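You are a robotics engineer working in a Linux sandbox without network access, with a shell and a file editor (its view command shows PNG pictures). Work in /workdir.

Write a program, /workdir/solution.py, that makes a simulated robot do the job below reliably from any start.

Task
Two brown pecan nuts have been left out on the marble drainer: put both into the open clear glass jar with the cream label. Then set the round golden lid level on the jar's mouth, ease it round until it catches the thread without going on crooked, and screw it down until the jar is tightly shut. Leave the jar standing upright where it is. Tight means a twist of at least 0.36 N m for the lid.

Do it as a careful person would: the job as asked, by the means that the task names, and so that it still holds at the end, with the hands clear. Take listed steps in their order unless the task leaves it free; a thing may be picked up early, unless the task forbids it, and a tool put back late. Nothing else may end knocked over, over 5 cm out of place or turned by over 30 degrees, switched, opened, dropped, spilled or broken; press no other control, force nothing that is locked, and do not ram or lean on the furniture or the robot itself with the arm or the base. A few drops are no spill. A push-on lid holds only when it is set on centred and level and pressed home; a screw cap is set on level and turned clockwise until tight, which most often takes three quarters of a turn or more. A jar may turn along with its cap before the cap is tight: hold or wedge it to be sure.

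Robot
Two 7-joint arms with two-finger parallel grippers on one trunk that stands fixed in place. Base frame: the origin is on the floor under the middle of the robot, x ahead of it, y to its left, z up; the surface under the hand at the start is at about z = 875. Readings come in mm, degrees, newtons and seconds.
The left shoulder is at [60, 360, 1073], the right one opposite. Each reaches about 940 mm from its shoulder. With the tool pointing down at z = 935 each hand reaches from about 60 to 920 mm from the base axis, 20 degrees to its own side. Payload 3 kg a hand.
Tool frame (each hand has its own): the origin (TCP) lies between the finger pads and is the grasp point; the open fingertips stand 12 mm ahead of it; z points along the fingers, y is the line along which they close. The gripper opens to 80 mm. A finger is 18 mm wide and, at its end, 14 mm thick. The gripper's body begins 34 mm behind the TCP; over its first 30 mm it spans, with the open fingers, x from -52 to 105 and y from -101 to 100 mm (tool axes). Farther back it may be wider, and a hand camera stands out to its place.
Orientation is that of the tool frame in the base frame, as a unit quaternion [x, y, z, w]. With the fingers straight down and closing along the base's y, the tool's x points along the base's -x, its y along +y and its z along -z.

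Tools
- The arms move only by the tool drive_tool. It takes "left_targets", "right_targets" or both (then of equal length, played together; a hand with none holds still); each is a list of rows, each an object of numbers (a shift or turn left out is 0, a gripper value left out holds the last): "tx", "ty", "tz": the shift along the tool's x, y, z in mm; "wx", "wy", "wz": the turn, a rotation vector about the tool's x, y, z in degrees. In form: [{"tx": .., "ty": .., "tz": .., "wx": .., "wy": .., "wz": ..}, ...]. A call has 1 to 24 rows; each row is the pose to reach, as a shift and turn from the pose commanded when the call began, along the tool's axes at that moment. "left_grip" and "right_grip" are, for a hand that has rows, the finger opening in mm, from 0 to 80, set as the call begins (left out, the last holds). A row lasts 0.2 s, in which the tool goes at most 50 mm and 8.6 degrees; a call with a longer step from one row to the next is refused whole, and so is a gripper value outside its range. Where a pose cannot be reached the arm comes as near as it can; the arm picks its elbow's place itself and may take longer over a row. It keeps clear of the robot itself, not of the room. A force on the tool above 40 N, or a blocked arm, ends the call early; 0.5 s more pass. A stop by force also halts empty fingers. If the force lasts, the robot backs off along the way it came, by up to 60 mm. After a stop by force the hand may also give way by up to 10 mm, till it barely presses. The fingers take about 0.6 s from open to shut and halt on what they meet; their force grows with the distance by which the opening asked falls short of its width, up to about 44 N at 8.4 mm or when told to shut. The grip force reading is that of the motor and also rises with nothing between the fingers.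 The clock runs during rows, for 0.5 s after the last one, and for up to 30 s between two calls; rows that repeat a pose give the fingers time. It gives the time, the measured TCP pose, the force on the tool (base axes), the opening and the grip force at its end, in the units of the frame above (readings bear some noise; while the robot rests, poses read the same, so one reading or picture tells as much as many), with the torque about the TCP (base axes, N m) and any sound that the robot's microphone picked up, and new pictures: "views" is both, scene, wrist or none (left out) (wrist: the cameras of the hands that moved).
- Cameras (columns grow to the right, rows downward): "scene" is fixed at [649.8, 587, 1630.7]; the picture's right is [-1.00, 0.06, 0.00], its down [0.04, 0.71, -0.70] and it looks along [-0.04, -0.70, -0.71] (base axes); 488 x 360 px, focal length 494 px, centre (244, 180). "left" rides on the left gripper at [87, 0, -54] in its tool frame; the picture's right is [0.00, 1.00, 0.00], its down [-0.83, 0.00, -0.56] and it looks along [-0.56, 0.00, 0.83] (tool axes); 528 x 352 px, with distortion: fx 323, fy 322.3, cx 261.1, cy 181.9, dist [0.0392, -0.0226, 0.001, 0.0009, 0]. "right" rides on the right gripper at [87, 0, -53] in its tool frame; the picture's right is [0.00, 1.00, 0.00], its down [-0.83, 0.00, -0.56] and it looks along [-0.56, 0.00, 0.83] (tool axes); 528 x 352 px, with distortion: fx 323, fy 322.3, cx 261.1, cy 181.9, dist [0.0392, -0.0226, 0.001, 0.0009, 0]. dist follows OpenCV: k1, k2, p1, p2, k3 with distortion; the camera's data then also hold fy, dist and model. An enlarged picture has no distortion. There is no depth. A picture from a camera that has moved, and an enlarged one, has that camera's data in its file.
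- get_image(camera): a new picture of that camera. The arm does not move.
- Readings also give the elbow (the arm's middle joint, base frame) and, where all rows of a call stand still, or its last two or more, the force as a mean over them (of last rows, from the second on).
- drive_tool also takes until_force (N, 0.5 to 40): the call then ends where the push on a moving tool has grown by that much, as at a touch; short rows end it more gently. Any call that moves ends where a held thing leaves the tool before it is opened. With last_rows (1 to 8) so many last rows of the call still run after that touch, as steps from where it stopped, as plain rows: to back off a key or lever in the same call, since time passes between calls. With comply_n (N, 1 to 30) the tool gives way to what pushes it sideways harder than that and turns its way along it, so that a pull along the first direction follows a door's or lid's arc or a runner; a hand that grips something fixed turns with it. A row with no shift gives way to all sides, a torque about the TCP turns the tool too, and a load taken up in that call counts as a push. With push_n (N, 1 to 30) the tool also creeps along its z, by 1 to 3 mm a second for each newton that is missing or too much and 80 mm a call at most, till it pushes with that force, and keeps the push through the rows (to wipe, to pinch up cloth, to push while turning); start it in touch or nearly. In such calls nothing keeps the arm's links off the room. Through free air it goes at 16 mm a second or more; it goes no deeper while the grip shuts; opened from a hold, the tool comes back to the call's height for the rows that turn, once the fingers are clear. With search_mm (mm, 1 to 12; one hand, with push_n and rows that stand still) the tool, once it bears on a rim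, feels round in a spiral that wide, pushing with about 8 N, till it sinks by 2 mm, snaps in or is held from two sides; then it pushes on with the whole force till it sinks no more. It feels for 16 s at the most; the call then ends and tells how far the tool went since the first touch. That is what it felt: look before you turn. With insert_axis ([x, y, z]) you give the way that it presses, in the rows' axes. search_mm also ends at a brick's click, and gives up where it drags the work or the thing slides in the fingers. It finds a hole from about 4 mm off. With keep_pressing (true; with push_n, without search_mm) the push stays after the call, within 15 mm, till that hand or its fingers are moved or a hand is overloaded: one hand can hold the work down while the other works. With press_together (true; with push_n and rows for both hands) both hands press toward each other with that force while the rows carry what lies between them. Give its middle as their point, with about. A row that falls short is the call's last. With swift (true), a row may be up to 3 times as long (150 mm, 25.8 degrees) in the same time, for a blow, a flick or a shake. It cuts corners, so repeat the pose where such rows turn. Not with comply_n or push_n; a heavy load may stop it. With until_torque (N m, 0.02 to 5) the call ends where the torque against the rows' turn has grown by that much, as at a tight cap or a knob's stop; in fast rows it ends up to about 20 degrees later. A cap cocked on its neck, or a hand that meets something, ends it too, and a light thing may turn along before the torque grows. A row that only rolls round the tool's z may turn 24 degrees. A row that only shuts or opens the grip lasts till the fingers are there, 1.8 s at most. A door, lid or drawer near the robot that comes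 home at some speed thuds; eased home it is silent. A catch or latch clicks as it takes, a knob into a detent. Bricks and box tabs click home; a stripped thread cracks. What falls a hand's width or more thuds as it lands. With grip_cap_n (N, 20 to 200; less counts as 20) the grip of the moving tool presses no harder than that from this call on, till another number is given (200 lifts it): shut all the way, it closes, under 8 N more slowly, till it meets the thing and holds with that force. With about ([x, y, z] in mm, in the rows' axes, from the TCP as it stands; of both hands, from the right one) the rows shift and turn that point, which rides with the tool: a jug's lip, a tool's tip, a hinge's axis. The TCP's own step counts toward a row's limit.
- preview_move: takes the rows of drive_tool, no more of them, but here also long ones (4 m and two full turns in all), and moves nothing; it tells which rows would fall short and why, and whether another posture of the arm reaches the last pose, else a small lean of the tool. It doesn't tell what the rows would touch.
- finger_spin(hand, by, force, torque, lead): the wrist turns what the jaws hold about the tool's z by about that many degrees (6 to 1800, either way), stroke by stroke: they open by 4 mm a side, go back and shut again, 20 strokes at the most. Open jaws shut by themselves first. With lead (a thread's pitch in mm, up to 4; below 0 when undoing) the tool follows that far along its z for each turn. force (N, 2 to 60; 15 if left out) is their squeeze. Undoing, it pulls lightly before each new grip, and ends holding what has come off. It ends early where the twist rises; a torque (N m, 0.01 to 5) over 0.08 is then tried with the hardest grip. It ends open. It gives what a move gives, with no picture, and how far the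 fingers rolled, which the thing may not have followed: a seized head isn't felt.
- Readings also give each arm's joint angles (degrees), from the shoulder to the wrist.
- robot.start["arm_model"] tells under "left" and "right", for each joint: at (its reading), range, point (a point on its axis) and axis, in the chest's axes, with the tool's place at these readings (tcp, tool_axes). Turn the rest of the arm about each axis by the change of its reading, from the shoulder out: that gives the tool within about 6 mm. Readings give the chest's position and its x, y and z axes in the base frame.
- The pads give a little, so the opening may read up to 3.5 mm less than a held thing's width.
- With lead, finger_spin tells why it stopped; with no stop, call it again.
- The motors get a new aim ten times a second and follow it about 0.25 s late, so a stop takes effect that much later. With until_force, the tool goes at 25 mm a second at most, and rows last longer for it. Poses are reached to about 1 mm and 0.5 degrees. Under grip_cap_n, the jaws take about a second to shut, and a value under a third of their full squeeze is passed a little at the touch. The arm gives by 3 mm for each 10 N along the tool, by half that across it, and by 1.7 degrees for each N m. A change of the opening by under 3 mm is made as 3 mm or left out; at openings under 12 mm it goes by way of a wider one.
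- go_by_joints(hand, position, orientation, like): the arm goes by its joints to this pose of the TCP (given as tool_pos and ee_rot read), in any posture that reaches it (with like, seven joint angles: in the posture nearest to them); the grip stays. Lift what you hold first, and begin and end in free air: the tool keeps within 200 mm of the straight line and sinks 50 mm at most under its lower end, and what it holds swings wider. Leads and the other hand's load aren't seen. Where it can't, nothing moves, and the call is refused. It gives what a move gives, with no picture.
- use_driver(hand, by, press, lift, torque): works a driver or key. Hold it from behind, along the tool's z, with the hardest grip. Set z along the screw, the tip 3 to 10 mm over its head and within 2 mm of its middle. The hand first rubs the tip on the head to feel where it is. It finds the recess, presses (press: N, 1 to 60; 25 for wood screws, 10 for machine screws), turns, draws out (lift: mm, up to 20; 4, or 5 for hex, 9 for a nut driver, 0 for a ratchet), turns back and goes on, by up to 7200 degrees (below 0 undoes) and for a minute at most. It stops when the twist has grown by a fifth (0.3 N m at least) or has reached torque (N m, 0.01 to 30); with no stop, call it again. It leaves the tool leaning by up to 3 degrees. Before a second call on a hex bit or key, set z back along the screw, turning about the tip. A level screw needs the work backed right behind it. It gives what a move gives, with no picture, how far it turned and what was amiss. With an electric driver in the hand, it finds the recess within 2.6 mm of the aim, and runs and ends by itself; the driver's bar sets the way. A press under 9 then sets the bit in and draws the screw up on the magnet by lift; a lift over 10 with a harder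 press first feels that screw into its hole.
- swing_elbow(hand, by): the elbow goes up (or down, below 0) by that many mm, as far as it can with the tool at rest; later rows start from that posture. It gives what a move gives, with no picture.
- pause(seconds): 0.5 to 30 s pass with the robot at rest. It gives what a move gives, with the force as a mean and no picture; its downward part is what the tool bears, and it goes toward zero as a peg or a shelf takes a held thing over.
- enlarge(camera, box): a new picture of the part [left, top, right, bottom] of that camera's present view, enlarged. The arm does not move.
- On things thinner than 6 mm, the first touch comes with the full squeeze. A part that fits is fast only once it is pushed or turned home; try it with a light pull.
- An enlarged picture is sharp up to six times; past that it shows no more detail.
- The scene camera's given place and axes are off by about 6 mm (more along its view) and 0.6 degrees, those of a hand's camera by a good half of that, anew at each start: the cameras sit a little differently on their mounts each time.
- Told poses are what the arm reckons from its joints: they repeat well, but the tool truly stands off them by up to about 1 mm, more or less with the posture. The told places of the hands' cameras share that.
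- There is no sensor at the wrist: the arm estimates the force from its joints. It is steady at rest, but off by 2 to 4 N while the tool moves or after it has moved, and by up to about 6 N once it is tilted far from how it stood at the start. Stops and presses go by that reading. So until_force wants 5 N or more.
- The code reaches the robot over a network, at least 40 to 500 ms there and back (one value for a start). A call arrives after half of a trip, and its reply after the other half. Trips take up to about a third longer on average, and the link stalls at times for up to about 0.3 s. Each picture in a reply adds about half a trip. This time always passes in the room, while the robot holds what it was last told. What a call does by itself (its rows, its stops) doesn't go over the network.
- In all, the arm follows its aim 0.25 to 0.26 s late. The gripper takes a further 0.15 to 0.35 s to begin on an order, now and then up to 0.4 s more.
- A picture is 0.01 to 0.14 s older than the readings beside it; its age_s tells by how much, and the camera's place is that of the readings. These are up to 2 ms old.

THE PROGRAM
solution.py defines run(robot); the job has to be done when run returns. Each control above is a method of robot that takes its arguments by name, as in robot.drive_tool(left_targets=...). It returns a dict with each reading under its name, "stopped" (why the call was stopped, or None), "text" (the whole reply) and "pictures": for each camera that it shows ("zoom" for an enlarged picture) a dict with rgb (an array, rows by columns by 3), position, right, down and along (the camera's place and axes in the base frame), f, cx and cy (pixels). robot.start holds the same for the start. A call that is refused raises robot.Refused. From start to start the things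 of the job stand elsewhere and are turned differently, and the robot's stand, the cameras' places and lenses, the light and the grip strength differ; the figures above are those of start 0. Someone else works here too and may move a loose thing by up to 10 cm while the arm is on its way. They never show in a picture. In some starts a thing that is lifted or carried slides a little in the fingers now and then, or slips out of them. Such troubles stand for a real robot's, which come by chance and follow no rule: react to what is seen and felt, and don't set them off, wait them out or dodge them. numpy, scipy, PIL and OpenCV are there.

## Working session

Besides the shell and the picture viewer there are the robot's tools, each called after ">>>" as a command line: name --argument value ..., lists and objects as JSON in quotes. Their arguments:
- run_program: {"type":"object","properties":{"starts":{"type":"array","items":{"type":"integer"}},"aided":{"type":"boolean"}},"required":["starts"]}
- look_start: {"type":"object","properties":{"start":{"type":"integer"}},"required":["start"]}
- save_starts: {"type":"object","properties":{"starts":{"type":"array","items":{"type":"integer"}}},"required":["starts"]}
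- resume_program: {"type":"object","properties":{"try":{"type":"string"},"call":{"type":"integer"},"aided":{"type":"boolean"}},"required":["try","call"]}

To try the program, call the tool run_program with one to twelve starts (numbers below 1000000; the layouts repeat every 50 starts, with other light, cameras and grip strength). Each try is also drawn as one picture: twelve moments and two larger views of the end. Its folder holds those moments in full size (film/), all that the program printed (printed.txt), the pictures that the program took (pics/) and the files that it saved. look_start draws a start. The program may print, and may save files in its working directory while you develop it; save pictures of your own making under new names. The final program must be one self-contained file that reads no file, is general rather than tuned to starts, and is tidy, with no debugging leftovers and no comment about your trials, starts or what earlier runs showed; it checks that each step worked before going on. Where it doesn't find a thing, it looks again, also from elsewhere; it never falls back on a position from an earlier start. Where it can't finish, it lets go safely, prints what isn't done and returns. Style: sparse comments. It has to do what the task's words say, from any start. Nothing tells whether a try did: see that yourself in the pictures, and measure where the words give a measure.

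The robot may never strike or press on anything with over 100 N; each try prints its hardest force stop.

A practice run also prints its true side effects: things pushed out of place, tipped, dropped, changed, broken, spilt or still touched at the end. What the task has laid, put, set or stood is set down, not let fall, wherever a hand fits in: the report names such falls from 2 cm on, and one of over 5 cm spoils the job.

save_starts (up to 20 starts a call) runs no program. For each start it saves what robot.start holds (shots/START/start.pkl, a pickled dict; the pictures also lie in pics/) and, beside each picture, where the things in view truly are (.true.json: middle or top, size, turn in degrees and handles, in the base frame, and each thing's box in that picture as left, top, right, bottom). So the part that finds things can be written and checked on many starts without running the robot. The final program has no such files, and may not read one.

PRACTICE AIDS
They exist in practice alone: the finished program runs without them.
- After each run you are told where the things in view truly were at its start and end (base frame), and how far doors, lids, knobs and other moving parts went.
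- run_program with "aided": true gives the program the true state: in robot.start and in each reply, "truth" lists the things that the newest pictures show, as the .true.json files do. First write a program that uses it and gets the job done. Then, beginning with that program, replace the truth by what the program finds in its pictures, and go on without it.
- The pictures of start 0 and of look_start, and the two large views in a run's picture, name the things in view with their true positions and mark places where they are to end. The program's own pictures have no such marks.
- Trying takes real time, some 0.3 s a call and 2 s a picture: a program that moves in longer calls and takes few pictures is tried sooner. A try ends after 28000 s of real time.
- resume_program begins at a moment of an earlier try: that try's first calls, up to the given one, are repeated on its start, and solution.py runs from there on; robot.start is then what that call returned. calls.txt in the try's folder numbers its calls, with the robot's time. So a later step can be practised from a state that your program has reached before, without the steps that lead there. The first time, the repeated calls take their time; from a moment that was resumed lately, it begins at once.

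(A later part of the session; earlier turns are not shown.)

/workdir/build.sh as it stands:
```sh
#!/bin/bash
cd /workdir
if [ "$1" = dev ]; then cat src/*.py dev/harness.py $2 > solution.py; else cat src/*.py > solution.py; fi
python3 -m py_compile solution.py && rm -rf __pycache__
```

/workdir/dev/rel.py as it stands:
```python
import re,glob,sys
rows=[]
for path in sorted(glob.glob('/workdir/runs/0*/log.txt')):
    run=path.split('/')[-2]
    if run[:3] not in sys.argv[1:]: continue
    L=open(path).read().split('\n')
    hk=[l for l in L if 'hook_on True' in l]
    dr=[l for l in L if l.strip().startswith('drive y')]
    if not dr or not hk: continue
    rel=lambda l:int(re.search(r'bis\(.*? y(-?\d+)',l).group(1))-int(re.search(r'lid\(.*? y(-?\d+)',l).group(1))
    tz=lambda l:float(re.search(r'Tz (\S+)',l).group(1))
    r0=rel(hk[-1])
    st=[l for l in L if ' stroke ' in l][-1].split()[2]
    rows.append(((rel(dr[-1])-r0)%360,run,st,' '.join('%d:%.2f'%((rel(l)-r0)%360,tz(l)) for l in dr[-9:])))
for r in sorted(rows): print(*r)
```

>>> run_program --starts '[20,64,102,118,119,125,126,127,128,129,130,131]' --aided true

```text
start 20: the program ran to its end; ended at 311 s after 146 calls; force stops 0; side effects: none; picture: runs/042_start20/film.png
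truly, at the start (base frame, mm): pecan nut middle [679.0, -128.0, 887.0], turned -78.0 degrees; biscuit jar middle [553.0, -105.0, 929.0], turned -87.0 degrees; pecan nut middle [683.0, 184.0, 887.0], turned 37.0 degrees; spare wall tap middle [839.0, 56.0, 1162.0], turned to 0.0 degrees (shut 0.0, open 120.0); dish sponge middle [848.0, 185.0, 913.0]; front right pan grate middle [515.0, 539.0, 886.0], turned -90.0 degrees; front right burner cap middle [515.0, 539.0, 887.0], turned -90.0 degrees; lid middle [700.0, -20.0, 882.0], turned -90.0 degrees; front right burner knob middle [370.0, 497.0, 878.0], turned to 0.0 degrees (shut 0.0, open 160.0); sponge caddy middle [855.0, 175.0, 896.0], turned -86.0 degrees
truly, at the end (base frame, mm): pecan nut middle [564.0, -106.0, 890.0], turned -78.0 degrees; biscuit jar middle [555.0, -105.0, 929.0], turned -85.0 degrees; pecan nut middle [536.0, -116.0, 899.0], turned 96.0 degrees; lid middle [555.0, -105.0, 979.0], turned 3.0 degrees; spare wall tap middle [839.0, 56.0, 1162.0], turned to 0.0 degrees (shut 0.0, open 120.0); blue sink cloth middle [855.0, -66.0, 877.0], its own corners [[816.0, 69.0, 876.0], [796.0, -190.0, 876.0], [800.0, -191.0, 878.0], [826.0, 65.0, 881.0]], 51% lying open
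truly, parts that move: spare wall tap turns from 0 (shut) to 120 (open) degrees: 0 at the start, 0 to 0 on the way, 0 at the end; front right burner knob turns from 0 (shut) to 160 (open) degrees: 0 at the start, 0 to 0 on the way, 0 at the end; back right burner knob turns from 0 (shut) to 160 (open) degrees: 0 at the start, 0 to 0 on the way, 0 at the end; oven knob turns from 0 (shut) to 170 (open) degrees: 0 at the start, 0 to 0 on the way, 0 at the end; back left burner knob turns from 0 (shut) to 160 (open) degrees: 0 at the start, 0 to 0 on the way, 0 at the end; oven lamp switch turns from 0 (shut) to 30 (open) degrees: -0 at the start, -0 to -0 on the way, -0 at the end
Both nuts are in the jar and its lid is tight.
   stroke twist 0.60 turned 271 0.43 0.42 0.57 0.55 0.66 0.49 0.63 0.60 | [ 554.6 -104.   985. ] lid(555,-104,979 y2 t0) bis(555,-105,929 y-86 t0)
seat tries 1 cpu 5.3 wall 866

start 64: the program ran to its end; ended at 297 s after 144 calls; force stops 0; side effects: none; picture: runs/042_start64/film.png
truly, at the start (base frame, mm): pecan nut middle [697.0, -77.0, 887.0], turned 45.0 degrees; biscuit jar middle [566.0, 128.0, 929.0], turned 164.0 degrees; pecan nut middle [640.0, 269.0, 887.0], turned -120.0 degrees; spare wall tap middle [789.0, 106.0, 1162.0], turned to 0.0 degrees (shut 0.0, open 120.0); front right pan grate middle [465.0, 589.0, 886.0], turned -90.0 degrees; back right pan grate middle [685.0, 589.0, 886.0], turned -90.0 degrees; back right burner cap middle [685.0, 589.0, 887.0], turned -90.0 degrees; dish sponge middle [798.0, 235.0, 913.0]; glass stove lid middle [627.0, 707.0, 918.0], turned to -0.0 degrees (shut 0.0, open 93.0)
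truly, at the end (base frame, mm): pecan nut middle [550.0, 139.0, 890.0], turned 54.0 degrees; biscuit jar middle [564.0, 127.0, 929.0], turned 163.0 degrees; pecan nut middle [570.0, 112.0, 890.0], turned -112.0 degrees; lid middle [564.0, 127.0, 979.0], turned 1.0 degrees; spare wall tap middle [789.0, 106.0, 1162.0], turned to 0.0 degrees (shut 0.0, open 120.0); dish sponge middle [798.0, 235.0, 913.0]; front right pan grate middle [465.0, 589.0, 886.0], turned -90.0 degrees; front right burner cap middle [465.0, 589.0, 887.0], turned -90.0 degrees; sponge caddy middle [805.0, 225.0, 896.0], turned -86.0 degrees; dish soap bottle middle [854.0, 121.0, 967.0], turned -80.0 degrees; blue sink cloth middle [805.0, -17.0, 877.0], its own corners [[766.0, 118.0, 876.0], [746.0, -140.0, 876.0], [750.0, -141.0, 878.0], [776.0, 115.0, 881.0]], 51% lying open
truly, parts that move: spare wall tap turns from 0 (shut) to 120 (open) degrees: 0 at the start, 0 to 0 on the way, 0 at the end; glass stove lid turns from 0 (shut) to 93 (open) degrees: -0 at the start, -0 to -0 on the way, -0 at the end; front right burner knob turns from 0 (shut) to 160 (open) degrees: 0 at the start, 0 to 0 on the way, 0 at the end; oven lamp switch turns from 0 (shut) to 30 (open) degrees: -0 at the start, -0 to -0 on the way, -0 at the end
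Both nuts are in the jar and its lid is tight.
   stroke twist 0.66 turned 270 0.17 0.16 0.48 0.50 0.56 0.64 0.65 0.66 | [562.3 126.5 984.9] lid(564,127,979 y-1 t0) bis(564,127,929 y162 t0)
seat tries 1 cpu 6.2 wall 844

start 102: the program ran to its end; ended at 329 s after 174 calls; force stops 0; side effects: none; picture: runs/042_start102/film.png
truly, at the start (base frame, mm): pecan nut middle [691.0, -112.0, 887.0], turned 153.0 degrees; biscuit jar middle [479.0, 115.0, 930.0], turned -138.0 degrees; pecan nut middle [629.0, 162.0, 887.0], turned -61.0 degrees; spare wall tap middle [789.0, 56.0, 1162.0], turned to 0.0 degrees (shut 0.0, open 120.0); sink tap middle [744.0, -512.0, 1176.0], turned to 0.0 degrees (shut 0.0, open 120.0); lid middle [650.0, -20.0, 882.0], turned -90.0 degrees
truly, at the end (base frame, mm): biscuit jar middle [483.0, 115.0, 929.0], turned -138.0 degrees; pecan nut middle [495.0, 118.0, 890.0], turned -69.0 degrees; lid middle [483.0, 115.0, 979.0], turned 2.0 degrees; spare wall tap middle [789.0, 56.0, 1162.0], turned to 0.0 degrees (shut 0.0, open 120.0); dish sponge middle [798.0, 185.0, 913.0]; sponge caddy middle [805.0, 175.0, 896.0], turned -86.0 degrees
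truly, parts that move: spare wall tap turns from 0 (shut) to 120 (open) degrees: 0 at the start, 0 to 0 on the way, 0 at the end; sink tap turns from 0 (shut) to 120 (open) degrees: 0 at the start, 0 to 0 on the way, 0 at the end
Both nuts are in the jar and its lid is tight.
   stroke twist 0.82 turned 271 0.56 0.67 0.70 0.74 0.78 0.78 0.76 0.82 | [485.2 115.7 985. ] lid(484,116,980 y1 t1) bis(483,115,930 y-139 t1)
seat tries 1 cpu 5.6 wall 1009

start 118: the program ran to its end; ended at 244 s after 138 calls; force stops 0; side effects: none; picture: runs/042_start118/film.png
truly, at the start (base frame, mm): pecan nut middle [628.0, -122.0, 887.0], turned 84.0 degrees; biscuit jar middle [521.0, 84.0, 929.0], turned -145.0 degrees; pecan nut middle [626.0, 164.0, 887.0], turned 68.0 degrees; lid middle [650.0, -20.0, 882.0], turned -90.0 degrees; blue sink cloth middle [805.0, -67.0, 877.0], its own corners [[766.0, 68.0, 876.0], [746.0, -190.0, 876.0], [750.0, -191.0, 878.0], [776.0, 65.0, 881.0]], 51% lying open; dish soap bottle middle [854.0, 71.0, 967.0], turned -80.0 degrees; dish sponge middle [798.0, 185.0, 913.0]; front right pan grate middle [465.0, 539.0, 886.0], turned -90.0 degrees; front right burner cap middle [465.0, 539.0, 887.0], turned -90.0 degrees; sponge caddy middle [805.0, 175.0, 896.0], turned -86.0 degrees; back right pan grate middle [685.0, 539.0, 886.0], turned -90.0 degrees; back right burner cap middle [685.0, 539.0, 887.0], turned -90.0 degrees
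truly, at the end (base frame, mm): pecan nut middle [539.0, 74.0, 890.0], turned 55.0 degrees; biscuit jar middle [520.0, 82.0, 929.0], turned -145.0 degrees; pecan nut middle [515.0, 88.0, 890.0], turned 63.0 degrees; lid middle [520.0, 82.0, 979.0], turned -1.0 degrees; dish sponge middle [798.0, 185.0, 913.0]; sponge caddy middle [805.0, 175.0, 896.0], turned -86.0 degrees; dish soap bottle middle [854.0, 71.0, 967.0], turned -80.0 degrees; blue sink cloth middle [805.0, -67.0, 877.0], its own corners [[766.0, 68.0, 876.0], [746.0, -190.0, 876.0], [750.0, -191.0, 878.0], [776.0, 65.0, 881.0]], 51% lying open
truly, parts that move: oven lamp switch turns from 0 (shut) to 30 (open) degrees: -0 at the start, -0 to -0 on the way, -0 at the end
Both nuts are in the jar and its lid is tight.
   stroke twist 0.64 turned 272 0.46 0.54 0.56 0.60 0.64 0.67 0.68 0.64 | [519.   81.5 985.5] lid(521,82,979 y-3 t0) bis(521,82,929 y-146 t0)
seat tries 1 cpu 5.0 wall 702

start 119: the program ran to its end; ended at 283 s after 166 calls; force stops 0; side effects: none; picture: runs/042_start119/film.png
truly, at the start (base frame, mm): pecan nut middle [513.0, -136.0, 887.0], turned 126.0 degrees; biscuit jar middle [478.0, -42.0, 930.0], turned 59.0 degrees; pecan nut middle [498.0, 103.0, 887.0], turned -16.0 degrees; lid middle [650.0, -20.0, 882.0], turned -90.0 degrees; dish sponge middle [798.0, 185.0, 913.0]; sponge caddy middle [805.0, 175.0, 896.0], turned -86.0 degrees; dish soap bottle middle [854.0, 71.0, 967.0], turned -80.0 degrees; blue sink cloth middle [805.0, -66.0, 877.0], its own corners [[766.0, 69.0, 876.0], [746.0, -190.0, 876.0], [750.0, -191.0, 878.0], [776.0, 65.0, 881.0]], 51% lying open
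truly, at the end (base frame, mm): pecan nut middle [491.0, -51.0, 890.0], turned -42.0 degrees; biscuit jar middle [478.0, -44.0, 930.0], turned 57.0 degrees; pecan nut middle [466.0, -37.0, 900.0], turned -16.0 degrees; lid middle [480.0, -44.0, 980.0], turned -2.0 degrees; spare wall tap middle [789.0, 56.0, 1162.0], turned to 0.0 degrees (shut 0.0, open 120.0); blue sink cloth middle [805.0, -66.0, 877.0], its own corners [[766.0, 69.0, 876.0], [746.0, -190.0, 876.0], [750.0, -191.0, 878.0], [776.0, 65.0, 881.0]], 51% lying open
truly, parts that move: front right burner knob turns from 0 (shut) to 160 (open) degrees: 0 at the start, 0 to 0 on the way, 0 at the end; back right burner knob turns from 0 (shut) to 160 (open) degrees: 0 at the start, 0 to 0 on the way, 0 at the end; oven knob turns from 0 (shut) to 170 (open) degrees: 0 at the start, 0 to 0 on the way, 0 at the end; back left burner knob turns from 0 (shut) to 160 (open) degrees: 0 at the start, 0 to 0 on the way, 0 at the end; spare wall tap turns from 0 (shut) to 120 (open) degrees: 0 at the start, 0 to 0 on the way, 0 at the end
Both nuts are in the jar and its lid is tight.
   stroke twist 0.62 turned 280 0.21 0.33 0.45 0.42 0.50 0.53 0.49 0.62 | [479.6 -43.6 984.5] lid(480,-44,980 y-3 t2) bis(478,-44,930 y57 t2)
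seat tries 1 cpu 6.2 wall 871

start 125: the program ran to its end; ended at 262 s after 144 calls; force stops 0; side effects: none; picture: runs/042_start125/film.png
truly, at the start (base frame, mm): pecan nut middle [661.0, -165.0, 887.0], turned 4.0 degrees; biscuit jar middle [528.0, -49.0, 929.0], turned -48.0 degrees; pecan nut middle [704.0, 147.0, 887.0], turned -29.0 degrees; spare wall tap middle [789.0, 106.0, 1162.0], turned to 0.0 degrees (shut 0.0, open 120.0); sink tap middle [744.0, -462.0, 1176.0], turned to 0.0 degrees (shut 0.0, open 120.0); dish sponge middle [798.0, 235.0, 913.0]; dish soap bottle middle [854.0, 121.0, 967.0], turned -80.0 degrees; lid middle [650.0, 30.0, 882.0], turned -90.0 degrees; sponge caddy middle [805.0, 225.0, 896.0], turned -86.0 degrees; tap filter valve middle [835.0, -462.0, 1380.0], turned to 0.0 degrees (shut 90.0, open 0.0)
truly, at the end (base frame, mm): pecan nut middle [539.0, -46.0, 890.0], turned 2.0 degrees; biscuit jar middle [529.0, -49.0, 929.0], turned -49.0 degrees; pecan nut middle [509.0, -47.0, 899.0], turned -4.0 degrees; lid middle [529.0, -49.0, 979.0], turned 1.0 degrees; spare wall tap middle [789.0, 106.0, 1162.0], turned to 0.0 degrees (shut 0.0, open 120.0); blue sink cloth middle [805.0, -16.0, 877.0], its own corners [[766.0, 119.0, 876.0], [746.0, -140.0, 876.0], [750.0, -141.0, 878.0], [776.0, 115.0, 881.0]], 51% lying open; sink tap middle [744.0, -462.0, 1176.0], turned to 0.0 degrees (shut 0.0, open 120.0)
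truly, parts that move: spare wall tap turns from 0 (shut) to 120 (open) degrees: 0 at the start, 0 to 0 on the way, 0 at the end; sink tap turns from 0 (shut) to 120 (open) degrees: 0 at the start, 0 to 0 on the way, 0 at the end; tap filter valve turns from 90 (shut) to 0 (open) degrees: 0 at the start, 0 to 0 on the way, 0 at the end; front right burner knob turns from 0 (shut) to 160 (open) degrees: 0 at the start, 0 to 0 on the way, 0 at the end; back right burner knob turns from 0 (shut) to 160 (open) degrees: 0 at the start, 0 to 0 on the way, 0 at the end; oven knob turns from 0 (shut) to 170 (open) degrees: 0 at the start, 0 to 0 on the way, 0 at the end
Both nuts are in the jar and its lid is tight.
   stroke twist 0.62 turned 277 0.55 0.65 0.70 0.49 0.34 0.48 0.66 0.62 | [528.4 -49.3 984.5] lid(529,-50,979 y0 t0) bis(529,-50,929 y-50 t0)
seat tries 1 cpu 5.7 wall 720

start 126: the program ran to its end; ended at 280 s after 139 calls; force stops 0; side effects: none; picture: runs/042_start126/film.png
truly, at the start (base frame, mm): pecan nut middle [630.0, -61.0, 887.0], turned 53.0 degrees; biscuit jar middle [550.0, 85.0, 929.0], turned 78.0 degrees; pecan nut middle [571.0, 285.0, 887.0], turned 115.0 degrees; spare wall tap middle [789.0, 106.0, 1162.0], turned to 0.0 degrees (shut 0.0, open 120.0); dish sponge middle [798.0, 235.0, 913.0]; sponge caddy middle [805.0, 225.0, 896.0], turned -86.0 degrees; front right pan grate middle [465.0, 589.0, 886.0], turned -90.0 degrees; back right pan grate middle [685.0, 589.0, 886.0], turned -90.0 degrees; front right burner cap middle [465.0, 589.0, 887.0], turned -90.0 degrees; back right burner cap middle [685.0, 589.0, 887.0], turned -90.0 degrees; tap filter valve middle [835.0, -462.0, 1380.0],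 turned to 0.0 degrees (shut 90.0, open 0.0); lid middle [650.0, 30.0, 882.0], turned -90.0 degrees; dish soap bottle middle [854.0, 121.0, 967.0], turned -80.0 degrees
truly, at the end (base frame, mm): pecan nut middle [540.0, 89.0, 890.0], turned 53.0 degrees; biscuit jar middle [547.0, 84.0, 929.0], turned 75.0 degrees; pecan nut middle [566.0, 82.0, 890.0], turned 57.0 degrees; lid middle [547.0, 84.0, 979.0], turned 11.0 degrees; front right burner knob middle [320.0, 547.0, 878.0], turned to 0.0 degrees (shut 0.0, open 160.0); spare wall tap middle [789.0, 106.0, 1162.0], turned to 0.0 degrees (shut 0.0, open 120.0); front right pan grate middle [465.0, 589.0, 886.0], turned -90.0 degrees; front right burner cap middle [465.0, 589.0, 887.0], turned -90.0 degrees; back right burner knob middle [320.0, 632.0, 878.0], turned to 0.0 degrees (shut 0.0, open 160.0); dish sponge middle [798.0, 235.0, 913.0]; blue sink cloth middle [805.0, -17.0, 877.0], its own corners [[766.0, 118.0, 876.0], [746.0, -140.0, 876.0], [750.0, -141.0, 878.0], [776.0, 115.0, 881.0]], 51% lying open; sponge caddy middle [805.0, 225.0, 896.0], turned -86.0 degrees; dish soap bottle middle [854.0, 121.0, 967.0], turned -80.0 degrees; oven knob middle [320.0, 715.0, 878.0], turned to 0.0 degrees (shut 0.0, open 170.0)
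truly, parts that move: spare wall tap turns from 0 (shut) to 120 (open) degrees: 0 at the start, 0 to 0 on the way, 0 at the end; tap filter valve turns from 90 (shut) to 0 (open) degrees: 0 at the start, 0 to 0 on the way, 0 at the end; glass stove lid turns from 0 (shut) to 93 (open) degrees: -0 at the start, -0 to -0 on the way, -0 at the end; front right burner knob turns from 0 (shut) to 160 (open) degrees: 0 at the start, 0 to 0 on the way, 0 at the end; back right burner knob turns from 0 (shut) to 160 (open) degrees: 0 at the start, 0 to 0 on the way, 0 at the end; oven knob turns from 0 (shut) to 170 (open) degrees: 0 at the start, 0 to 0 on the way, 0 at the end
Both nuts are in the jar and its lid is tight.
   stroke twist 0.72 turned 271 0.52 0.49 0.52 0.66 0.67 0.72 0.76 0.72 | [547.1  84.  985.3] lid(547,84,979 y10 t0) bis(547,84,929 y74 t0)
seat tries 1 cpu 5.2 wall 823

start 127: the program ran to its end; ended at 270 s after 142 calls; force stops 0; side effects: none; picture: runs/042_start127/film.png
truly, at the start (base frame, mm): pecan nut middle [642.0, -215.0, 887.0], turned 28.0 degrees; biscuit jar middle [537.0, -80.0, 929.0], turned -164.0 degrees; pecan nut middle [627.0, 104.0, 887.0], turned -31.0 degrees; spare wall tap middle [789.0, 56.0, 1162.0], turned to 0.0 degrees (shut 0.0, open 120.0); dish sponge middle [798.0, 185.0, 913.0]; lid middle [650.0, -20.0, 882.0], turned -90.0 degrees
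truly, at the end (base frame, mm): pecan nut middle [520.0, -91.0, 899.0], turned -151.0 degrees; biscuit jar middle [540.0, -80.0, 929.0], turned -163.0 degrees; pecan nut middle [538.0, -72.0, 890.0], turned -61.0 degrees; lid middle [540.0, -80.0, 979.0], turned 2.0 degrees; blue sink cloth middle [805.0, -67.0, 877.0], its own corners [[766.0, 68.0, 876.0], [746.0, -190.0, 876.0], [750.0, -191.0, 878.0], [776.0, 65.0, 881.0]], 51% lying open; dish soap bottle middle [854.0, 71.0, 967.0], turned -80.0 degrees
truly, parts that move: spare wall tap turns from 0 (shut) to 120 (open) degrees: 0 at the start, 0 to 0 on the way, 0 at the end; front right burner knob turns from 0 (shut) to 160 (open) degrees: 0 at the start, 0 to 0 on the way, 0 at the end; back right burner knob turns from 0 (shut) to 160 (open) degrees: 0 at the start, 0 to 0 on the way, 0 at the end; oven knob turns from 0 (shut) to 170 (open) degrees: 0 at the start, 0 to 0 on the way, 0 at the end; back left burner knob turns from 0 (shut) to 160 (open) degrees: 0 at the start, 0 to 0 on the way, 0 at the end
Both nuts are in the jar and its lid is tight.
   stroke twist 0.61 turned 270 0.41 0.51 0.54 0.55 0.71 0.65 0.68 0.61 | [537.8 -79.4 985.1] lid(540,-80,979 y1 t0) bis(540,-80,929 y-164 t0)
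seat tries 1 cpu 5.3 wall 756

start 128: the program ran to its end; ended at 251 s after 131 calls; force stops 0; side effects: none; picture: runs/042_start128/film.png
truly, at the start (base frame, mm): pecan nut middle [539.0, -42.0, 887.0], turned -144.0 degrees; biscuit jar middle [465.0, 43.0, 929.0], turned -17.0 degrees; pecan nut middle [616.0, 113.0, 887.0], turned 49.0 degrees; spare wall tap middle [739.0, 106.0, 1162.0], turned to 0.0 degrees (shut 0.0, open 120.0); blue sink cloth middle [755.0, -17.0, 877.0], its own corners [[716.0, 118.0, 876.0], [696.0, -140.0, 876.0], [700.0, -141.0, 878.0], [726.0, 115.0, 881.0]], 51% lying open; dish sponge middle [748.0, 235.0, 913.0]; lid middle [600.0, 30.0, 882.0], turned -90.0 degrees; dish soap bottle middle [804.0, 121.0, 967.0], turned -80.0 degrees; sponge caddy middle [755.0, 225.0, 896.0], turned -86.0 degrees
truly, at the end (base frame, mm): pecan nut middle [449.0, 53.0, 891.0], turned -79.0 degrees; biscuit jar middle [464.0, 44.0, 929.0], turned -17.0 degrees; pecan nut middle [479.0, 42.0, 890.0], turned 20.0 degrees; lid middle [464.0, 44.0, 979.0], turned -5.0 degrees; front right burner knob middle [270.0, 547.0, 878.0], turned to 0.0 degrees (shut 0.0, open 160.0); front right pan grate middle [415.0, 589.0, 886.0], turned -90.0 degrees; front right burner cap middle [415.0, 589.0, 887.0], turned -90.0 degrees; spare wall tap middle [739.0, 106.0, 1162.0], turned to 0.0 degrees (shut 0.0, open 120.0); back right burner knob middle [270.0, 632.0, 878.0], turned to 0.0 degrees (shut 0.0, open 160.0); blue sink cloth middle [755.0, -17.0, 877.0], its own corners [[716.0, 118.0, 876.0], [696.0, -140.0, 876.0], [700.0, -141.0, 878.0], [726.0, 115.0, 881.0]], 51% lying open; oven knob middle [270.0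, 715.0, 878.0], turned to 0.0 degrees (shut 0.0, open 170.0); dish sponge middle [748.0, 235.0, 913.0]; dish soap bottle middle [804.0, 121.0, 967.0], turned -80.0 degrees; sponge caddy middle [755.0, 225.0, 896.0], turned -86.0 degrees
truly, parts that move: spare wall tap turns from 0 (shut) to 120 (open) degrees: 0 at the start, 0 to 0 on the way, 0 at the end; front right burner knob turns from 0 (shut) to 160 (open) degrees: 0 at the start, 0 to 0 on the way, 0 at the end; back right burner knob turns from 0 (shut) to 160 (open) degrees: 0 at the start, 0 to 0 on the way, 0 at the end; oven knob turns from 0 (shut) to 170 (open) degrees: 0 at the start, 0 to 0 on the way, 0 at the end
Both nuts are in the jar and its lid is tight.
   stroke twist 0.69 turned 270 0.48 0.59 0.61 0.66 0.64 0.71 0.70 0.69 | [465.1  44.2 985.1] lid(465,44,979 y-7 t0) bis(465,44,929 y-18 t0)
seat tries 1 cpu 8.6 wall 781

start 129: the program ran to its end; ended at 294 s after 155 calls; force stops 0; side effects: none; picture: runs/042_start129/film.png
truly, at the start (base frame, mm): pecan nut middle [650.0, -99.0, 887.0], turned 176.0 degrees; biscuit jar middle [572.0, 84.0, 929.0], turned -83.0 degrees; pecan nut middle [742.0, 131.0, 887.0], turned 86.0 degrees; lid middle [700.0, 30.0, 882.0], turned -90.0 degrees; spare wall tap middle [839.0, 106.0, 1162.0], turned to 0.0 degrees (shut 0.0, open 120.0)
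truly, at the end (base frame, mm): pecan nut middle [568.0, 104.0, 890.0], turned 170.0 degrees; biscuit jar middle [574.0, 86.0, 929.0], turned -84.0 degrees; pecan nut middle [568.0, 72.0, 890.0], turned -130.0 degrees; lid middle [574.0, 86.0, 979.0], turned 2.0 degrees; spare wall tap middle [839.0, 106.0, 1162.0], turned to 0.0 degrees (shut 0.0, open 120.0); dish sponge middle [848.0, 235.0, 913.0]; blue sink cloth middle [855.0, -17.0, 877.0], its own corners [[816.0, 118.0, 876.0], [796.0, -140.0, 876.0], [800.0, -141.0, 878.0], [826.0, 115.0, 881.0]], 51% lying open; sponge caddy middle [855.0, 225.0, 896.0], turned -86.0 degrees; dish soap bottle middle [904.0, 121.0, 967.0], turned -80.0 degrees
truly, parts that move: spare wall tap turns from 0 (shut) to 120 (open) degrees: 0 at the start, 0 to 0 on the way, 0 at the end; oven lamp switch turns from 0 (shut) to 30 (open) degrees: -0 at the start, -0 to -0 on the way, -0 at the end
Both nuts are in the jar and its lid is tight.
   stroke twist 0.63 turned 271 0.44 0.54 0.60 0.71 0.69 0.79 0.74 0.63 | [574.5  86.3 985.2] lid(574,86,979 y1 t0) bis(574,86,929 y-85 t0)
seat tries 1 cpu 5.9 wall 853

start 130: the program ran to its end; ended at 245 s after 135 calls; force stops 0; side effects: none; picture: runs/042_start130/film.png
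truly, at the start (base frame, mm): pecan nut middle [516.0, -100.0, 887.0], turned 118.0 degrees; biscuit jar middle [491.0, 5.0, 929.0], turned 159.0 degrees; pecan nut middle [531.0, 281.0, 887.0], turned -76.0 degrees; lid middle [650.0, 30.0, 882.0], turned -90.0 degrees; dish sponge middle [798.0, 235.0, 913.0]; sponge caddy middle [805.0, 225.0, 896.0], turned -86.0 degrees; dish soap bottle middle [854.0, 121.0, 967.0], turned -80.0 degrees
truly, at the end (base frame, mm): pecan nut middle [497.0, 10.0, 890.0], turned 124.0 degrees; biscuit jar middle [489.0, 3.0, 929.0], turned 159.0 degrees; pecan nut middle [476.0, -11.0, 890.0], turned -27.0 degrees; lid middle [489.0, 3.0, 979.0], turned 7.0 degrees; front right burner knob middle [320.0, 547.0, 878.0], turned to 0.0 degrees (shut 0.0, open 160.0); front right pan grate middle [465.0, 589.0, 886.0], turned -90.0 degrees; front right burner cap middle [465.0, 589.0, 887.0], turned -90.0 degrees; back right burner knob middle [320.0, 632.0, 878.0], turned to 0.0 degrees (shut 0.0, open 160.0); spare wall tap middle [789.0, 106.0, 1162.0], turned to 0.0 degrees (shut 0.0, open 120.0); oven knob middle [320.0, 715.0, 878.0], turned to 0.0 degrees (shut 0.0, open 170.0); blue sink cloth middle [805.0, -17.0, 877.0], its own corners [[766.0, 118.0, 876.0], [746.0, -140.0, 876.0], [750.0, -141.0, 878.0], [776.0, 115.0, 881.0]], 51% lying open
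truly, parts that move: front right burner knob turns from 0 (shut) to 160 (open) degrees: 0 at the start, 0 to 0 on the way, 0 at the end; back right burner knob turns from 0 (shut) to 160 (open) degrees: 0 at the start, 0 to 0 on the way, 0 at the end; oven knob turns from 0 (shut) to 170 (open) degrees: 0 at the start, 0 to 0 on the way, 0 at the end; glass stove lid turns from 0 (shut) to 93 (open) degrees: -0 at the start, -0 to -0 on the way, -0 at the end; spare wall tap turns from 0 (shut) to 120 (open) degrees: 0 at the start, 0 to 0 on the way, 0 at the end
Both nuts are in the jar and its lid is tight.
   stroke twist 0.69 turned 272 0.44 0.54 0.54 0.57 0.59 0.68 0.67 0.69 | [488.8   2.5 984.6] lid(489,2,979 y6 t0) bis(489,2,929 y158 t0)
seat tries 1 cpu 5.4 wall 682

start 131: the program ran to its end; ended at 243 s after 137 calls; force stops 0; side effects: none; picture: runs/042_start131/film.png
truly, at the start (base frame, mm): pecan nut middle [569.0, -247.0, 887.0], turned 149.0 degrees; biscuit jar middle [495.0, -158.0, 929.0], turned -39.0 degrees; pecan nut middle [529.0, 62.0, 887.0], turned -4.0 degrees; spare wall tap middle [789.0, 6.0, 1162.0], turned to 0.0 degrees (shut 0.0, open 120.0)
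truly, at the end (base frame, mm): pecan nut middle [503.0, -150.0, 890.0], turned 151.0 degrees; biscuit jar middle [492.0, -155.0, 929.0], turned -44.0 degrees; pecan nut middle [483.0, -172.0, 890.0], turned -51.0 degrees; lid middle [492.0, -155.0, 979.0], turned -2.0 degrees; spare wall tap middle [789.0, 6.0, 1162.0], turned to 0.0 degrees (shut 0.0, open 120.0); blue sink cloth middle [805.0, -116.0, 877.0], its own corners [[766.0, 19.0, 876.0], [746.0, -240.0, 876.0], [750.0, -241.0, 878.0], [776.0, 15.0, 881.0]], 51% lying open
truly, parts that move: spare wall tap turns from 0 (shut) to 120 (open) degrees: 0 at the start, 0 to 0 on the way, 0 at the end; front right burner knob turns from 0 (shut) to 160 (open) degrees: 0 at the start, 0 to 0 on the way, 0 at the end; back right burner knob turns from 0 (shut) to 160 (open) degrees: 0 at the start, 0 to 0 on the way, 0 at the end; oven knob turns from 0 (shut) to 170 (open) degrees: 0 at the start, 0 to 0 on the way, 0 at the end; back left burner knob turns from 0 (shut) to 160 (open) degrees: 0 at the start, 0 to 0 on the way, 0 at the end; glass stove lid turns from 0 (shut) to 93 (open) degrees: -0 at the start, -0 to -0 on the way, -0 at the end
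Both nuts are in the jar and its lid is tight.
   stroke twist 0.58 turned 271 0.40 0.41 0.42 0.46 0.51 0.60 0.64 0.58 | [ 492.1 -155.6  984.9] lid(492,-155,979 y-3 t0) bis(492,-155,929 y-45 t0)
seat tries 1 cpu 5.3 wall 736
```

```bash
cd /workdir; python3 dev/rel.py 042; grep -h "hook_on True" runs/042_start*/log.txt | cut -c1-140; grep -n -E "drive y|stroke" runs/042_start126/log.txt | cut -c1-170 | tail -20
```

```text
267 042_start125 0.62 259:0.49 260:0.55 262:0.68 263:0.75 264:0.50 264:0.32 264:0.53 265:0.73 267:0.61
267 042_start130 0.69 252:0.29 254:0.41 256:0.50 258:0.47 260:0.52 261:0.51 263:0.61 265:0.61 267:0.64
267 042_start131 0.58 254:0.25 256:0.42 256:0.42 258:0.41 260:0.41 262:0.52 263:0.61 265:0.65 267:0.55
267 042_start64 0.66 255:0.17 256:-0.39 256:0.11 258:0.38 259:0.40 261:0.45 263:0.54 265:0.55 267:0.60
268 042_start129 0.63 254:0.49 256:0.50 258:0.62 260:0.71 262:0.83 264:0.81 266:0.90 268:0.85 268:0.75
269 042_start126 0.72 254:0.51 256:0.55 257:0.45 259:0.49 261:0.62 263:0.64 265:0.74 267:0.80 269:0.71
269 042_start127 0.61 255:0.49 256:0.40 258:0.53 259:0.64 262:0.60 263:0.77 265:0.69 267:0.66 269:0.65
269 042_start128 0.69 253:0.48 255:0.54 257:0.73 259:0.73 261:0.77 262:0.73 264:0.78 266:0.80 269:0.76
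269 042_start20 0.60 256:0.51 258:0.46 260:0.42 262:0.61 264:0.55 265:0.70 266:0.55 267:0.73 269:0.64
270 042_start102 0.82 255:0.38 257:0.46 259:0.52 261:0.56 262:0.53 264:0.56 267:0.60 269:0.57 270:0.67
271 042_start118 0.64 255:0.33 257:0.48 259:0.56 261:0.60 263:0.61 265:0.64 267:0.66 269:0.68 271:0.62
271 042_start119 0.62 261:-0.08 261:0.04 261:0.16 262:0.36 264:0.28 266:0.39 267:0.44 269:0.42 271:0.40
   hook_on True [483.6 115.8 988.8] lean -1 lid(484,116,982 y-88 t1) bis(484,116,929 y-138 t0)
   hook_on True [519.6  83.1 989.3] lean 0 lid(520,83,982 y-91 t0) bis(520,83,929 y-145 t0)
   hook_on True [479.6 -43.7 990.9] lean 2 lid(479,-43,984 y-91 t2) bis(477,-43,931 y58 t2)
   hook_on True [528.7 -49.9 989. ] lean 0 lid(529,-50,982 y-91 t0) bis(529,-50,929 y-48 t0)
   hook_on True [547.4  84.6 990.2] lean 1 lid(548,85,982 y-78 t1) bis(547,85,929 y77 t1)
   hook_on True [537.1 -81.2 989.4] lean 0 lid(539,-82,982 y-90 t0) bis(539,-82,929 y-164 t0)
   hook_on True [467.2  44.  991.2] lean 0 lid(467,44,982 y-97 t1) bis(466,44,929 y-17 t1)
   hook_on True [574.3  85.5 989.7] lean 1 lid(574,85,982 y-89 t0) bis(574,85,929 y-83 t0)
   hook_on True [490.3   3.  990.4] lean 1 lid(490,2,982 y-86 t1) bis(489,2,929 y159 t1)
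   hook_on True [ 491.6 -156.8  993.1] lean 0 lid(492,-157,982 y-93 t0) bis(492,-157,929 y-42 t0)
   hook_on True [ 554.5 -105.2  989.3] lean 1 lid(555,-105,982 y-90 t0) bis(555,-105,929 y-87 t0)
   hook_on True [563.6 128.  990.2] lean 1 lid(564,128,982 y-91 t0) bis(564,128,929 y165 t0)
56:   stroke twist 0.10 turned 67 0.00 0.10 0.15 0.14 0.10 | [547.1  84.  986.5] lid(547,84,981 y-147 t0) bis(547,84,929 y75 t0)
58:   drive y-214 F [-2.5 -0.2  6.2] Tz 0.16 other 0.14 lid(547,84,981 y144 t0) bis(547,84,929 y75 t0)
59:   stroke twist 0.10 turned 137 0.00 0.10 0.15 0.14 0.10 | [546.9  84.3 986.9] lid(547,84,981 y144 t0) bis(547,84,929 y75 t0)
61:   drive y-214 F [ 1.2 -1.   4.6] Tz 0.04 other 0.01 lid(547,84,980 y74 t0) bis(547,84,929 y75 t0)
62:   stroke twist 0.10 turned 206 0.00 0.10 0.15 0.14 0.10 | [546.7  84.  985.9] lid(547,84,980 y74 t0) bis(547,84,929 y75 t0)
65:   drive y-184 F [ 2.3 -1.3  1.2] Tz 0.19 other 0.12 lid(547,84,979 y35 t0) bis(547,84,929 y75 t0)
66:   drive y-185 F [ 0.8 -1.1 -0.2] Tz 0.50 other -0.20 lid(547,84,979 y33 t0) bis(547,84,929 y75 t0)
67:   drive y-187 F [-0.6 -1.5  0.7] Tz 0.41 other -0.24 lid(547,84,979 y31 t0) bis(547,84,929 y75 t0)
68:   drive y-189 F [-0.1 -1.1  0.1] Tz 0.53 other -0.29 lid(547,84,979 y29 t0) bis(547,84,929 y75 t0)
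69:   drive y-191 F [-0.2 -2.3  0.4] Tz 0.54 other -0.31 lid(547,84,979 y28 t0) bis(547,84,929 y75 t0)
70:   drive y-193 F [-0.4 -0.9 -0.4] Tz 0.51 other -0.32 lid(547,84,979 y26 t0) bis(547,84,929 y75 t0)
71:   drive y-195 F [-0.1 -2.1  0.1] Tz 0.55 other -0.40 lid(547,84,979 y24 t0) bis(547,84,929 y75 t0)
72:   drive y-197 F [ 0.6 -2.1  0. ] Tz 0.45 other -0.45 lid(547,84,979 y22 t0) bis(547,84,929 y74 t0)
73:   drive y-199 F [ 0.3 -1.6 -0.6] Tz 0.49 other -0.46 lid(547,84,979 y20 t0) bis(547,84,929 y74 t0)
74:   drive y-200 F [-0.1 -0.9 -0.7] Tz 0.62 other -0.60 lid(547,84,979 y18 t0) bis(547,84,929 y74 t0)
75:   drive y-202 F [-0.3 -2.1 -0.3] Tz 0.64 other -0.60 lid(547,84,979 y16 t0) bis(547,84,929 y74 t0)
76:   drive y-204 F [-0.7 -2.3 -0.3] Tz 0.74 other -0.62 lid(547,84,979 y14 t0) bis(547,84,929 y74 t0)
77:   drive y-206 F [-0.4 -2.1  0.9] Tz 0.80 other -0.63 lid(547,84,979 y12 t0) bis(547,84,929 y74 t0)
78:   drive y-208 F [ 0.8 -1.8  0.5] Tz 0.71 other -0.64 lid(547,84,979 y10 t0) bis(547,84,929 y74 t0)
79:   stroke twist 0.72 turned 271 0.52 0.49 0.52 0.66 0.67 0.72 0.76 0.72 | [547.1  84.  985.3] lid(547,84,979 y10 t0) bis(547,84,929 y74 t0)
```

```bash
cd /workdir; ./build.sh; cp solution.py dev/solution_v043.py; awk 'length>120' solution.py | head; python3 -m pyflakes solution.py 2>&1 | head; grep -n "print\|open(" solution.py
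```

```text
python3.13: No module named pyflakes
545:    def open(self, opening=80):
847:            arm.open(opening)
891:                arm.open(arm.width + 12)
931:        arm.open()
1018:            arm.open()
1039:                arm.open(min(80, arm.width + 20))
1064:        print(f"While {name}: {setback}.")
1082:    print("Not done: " + ", ".join(left) + "." if left else "Both nuts are in the jar and its lid is tight.")
```

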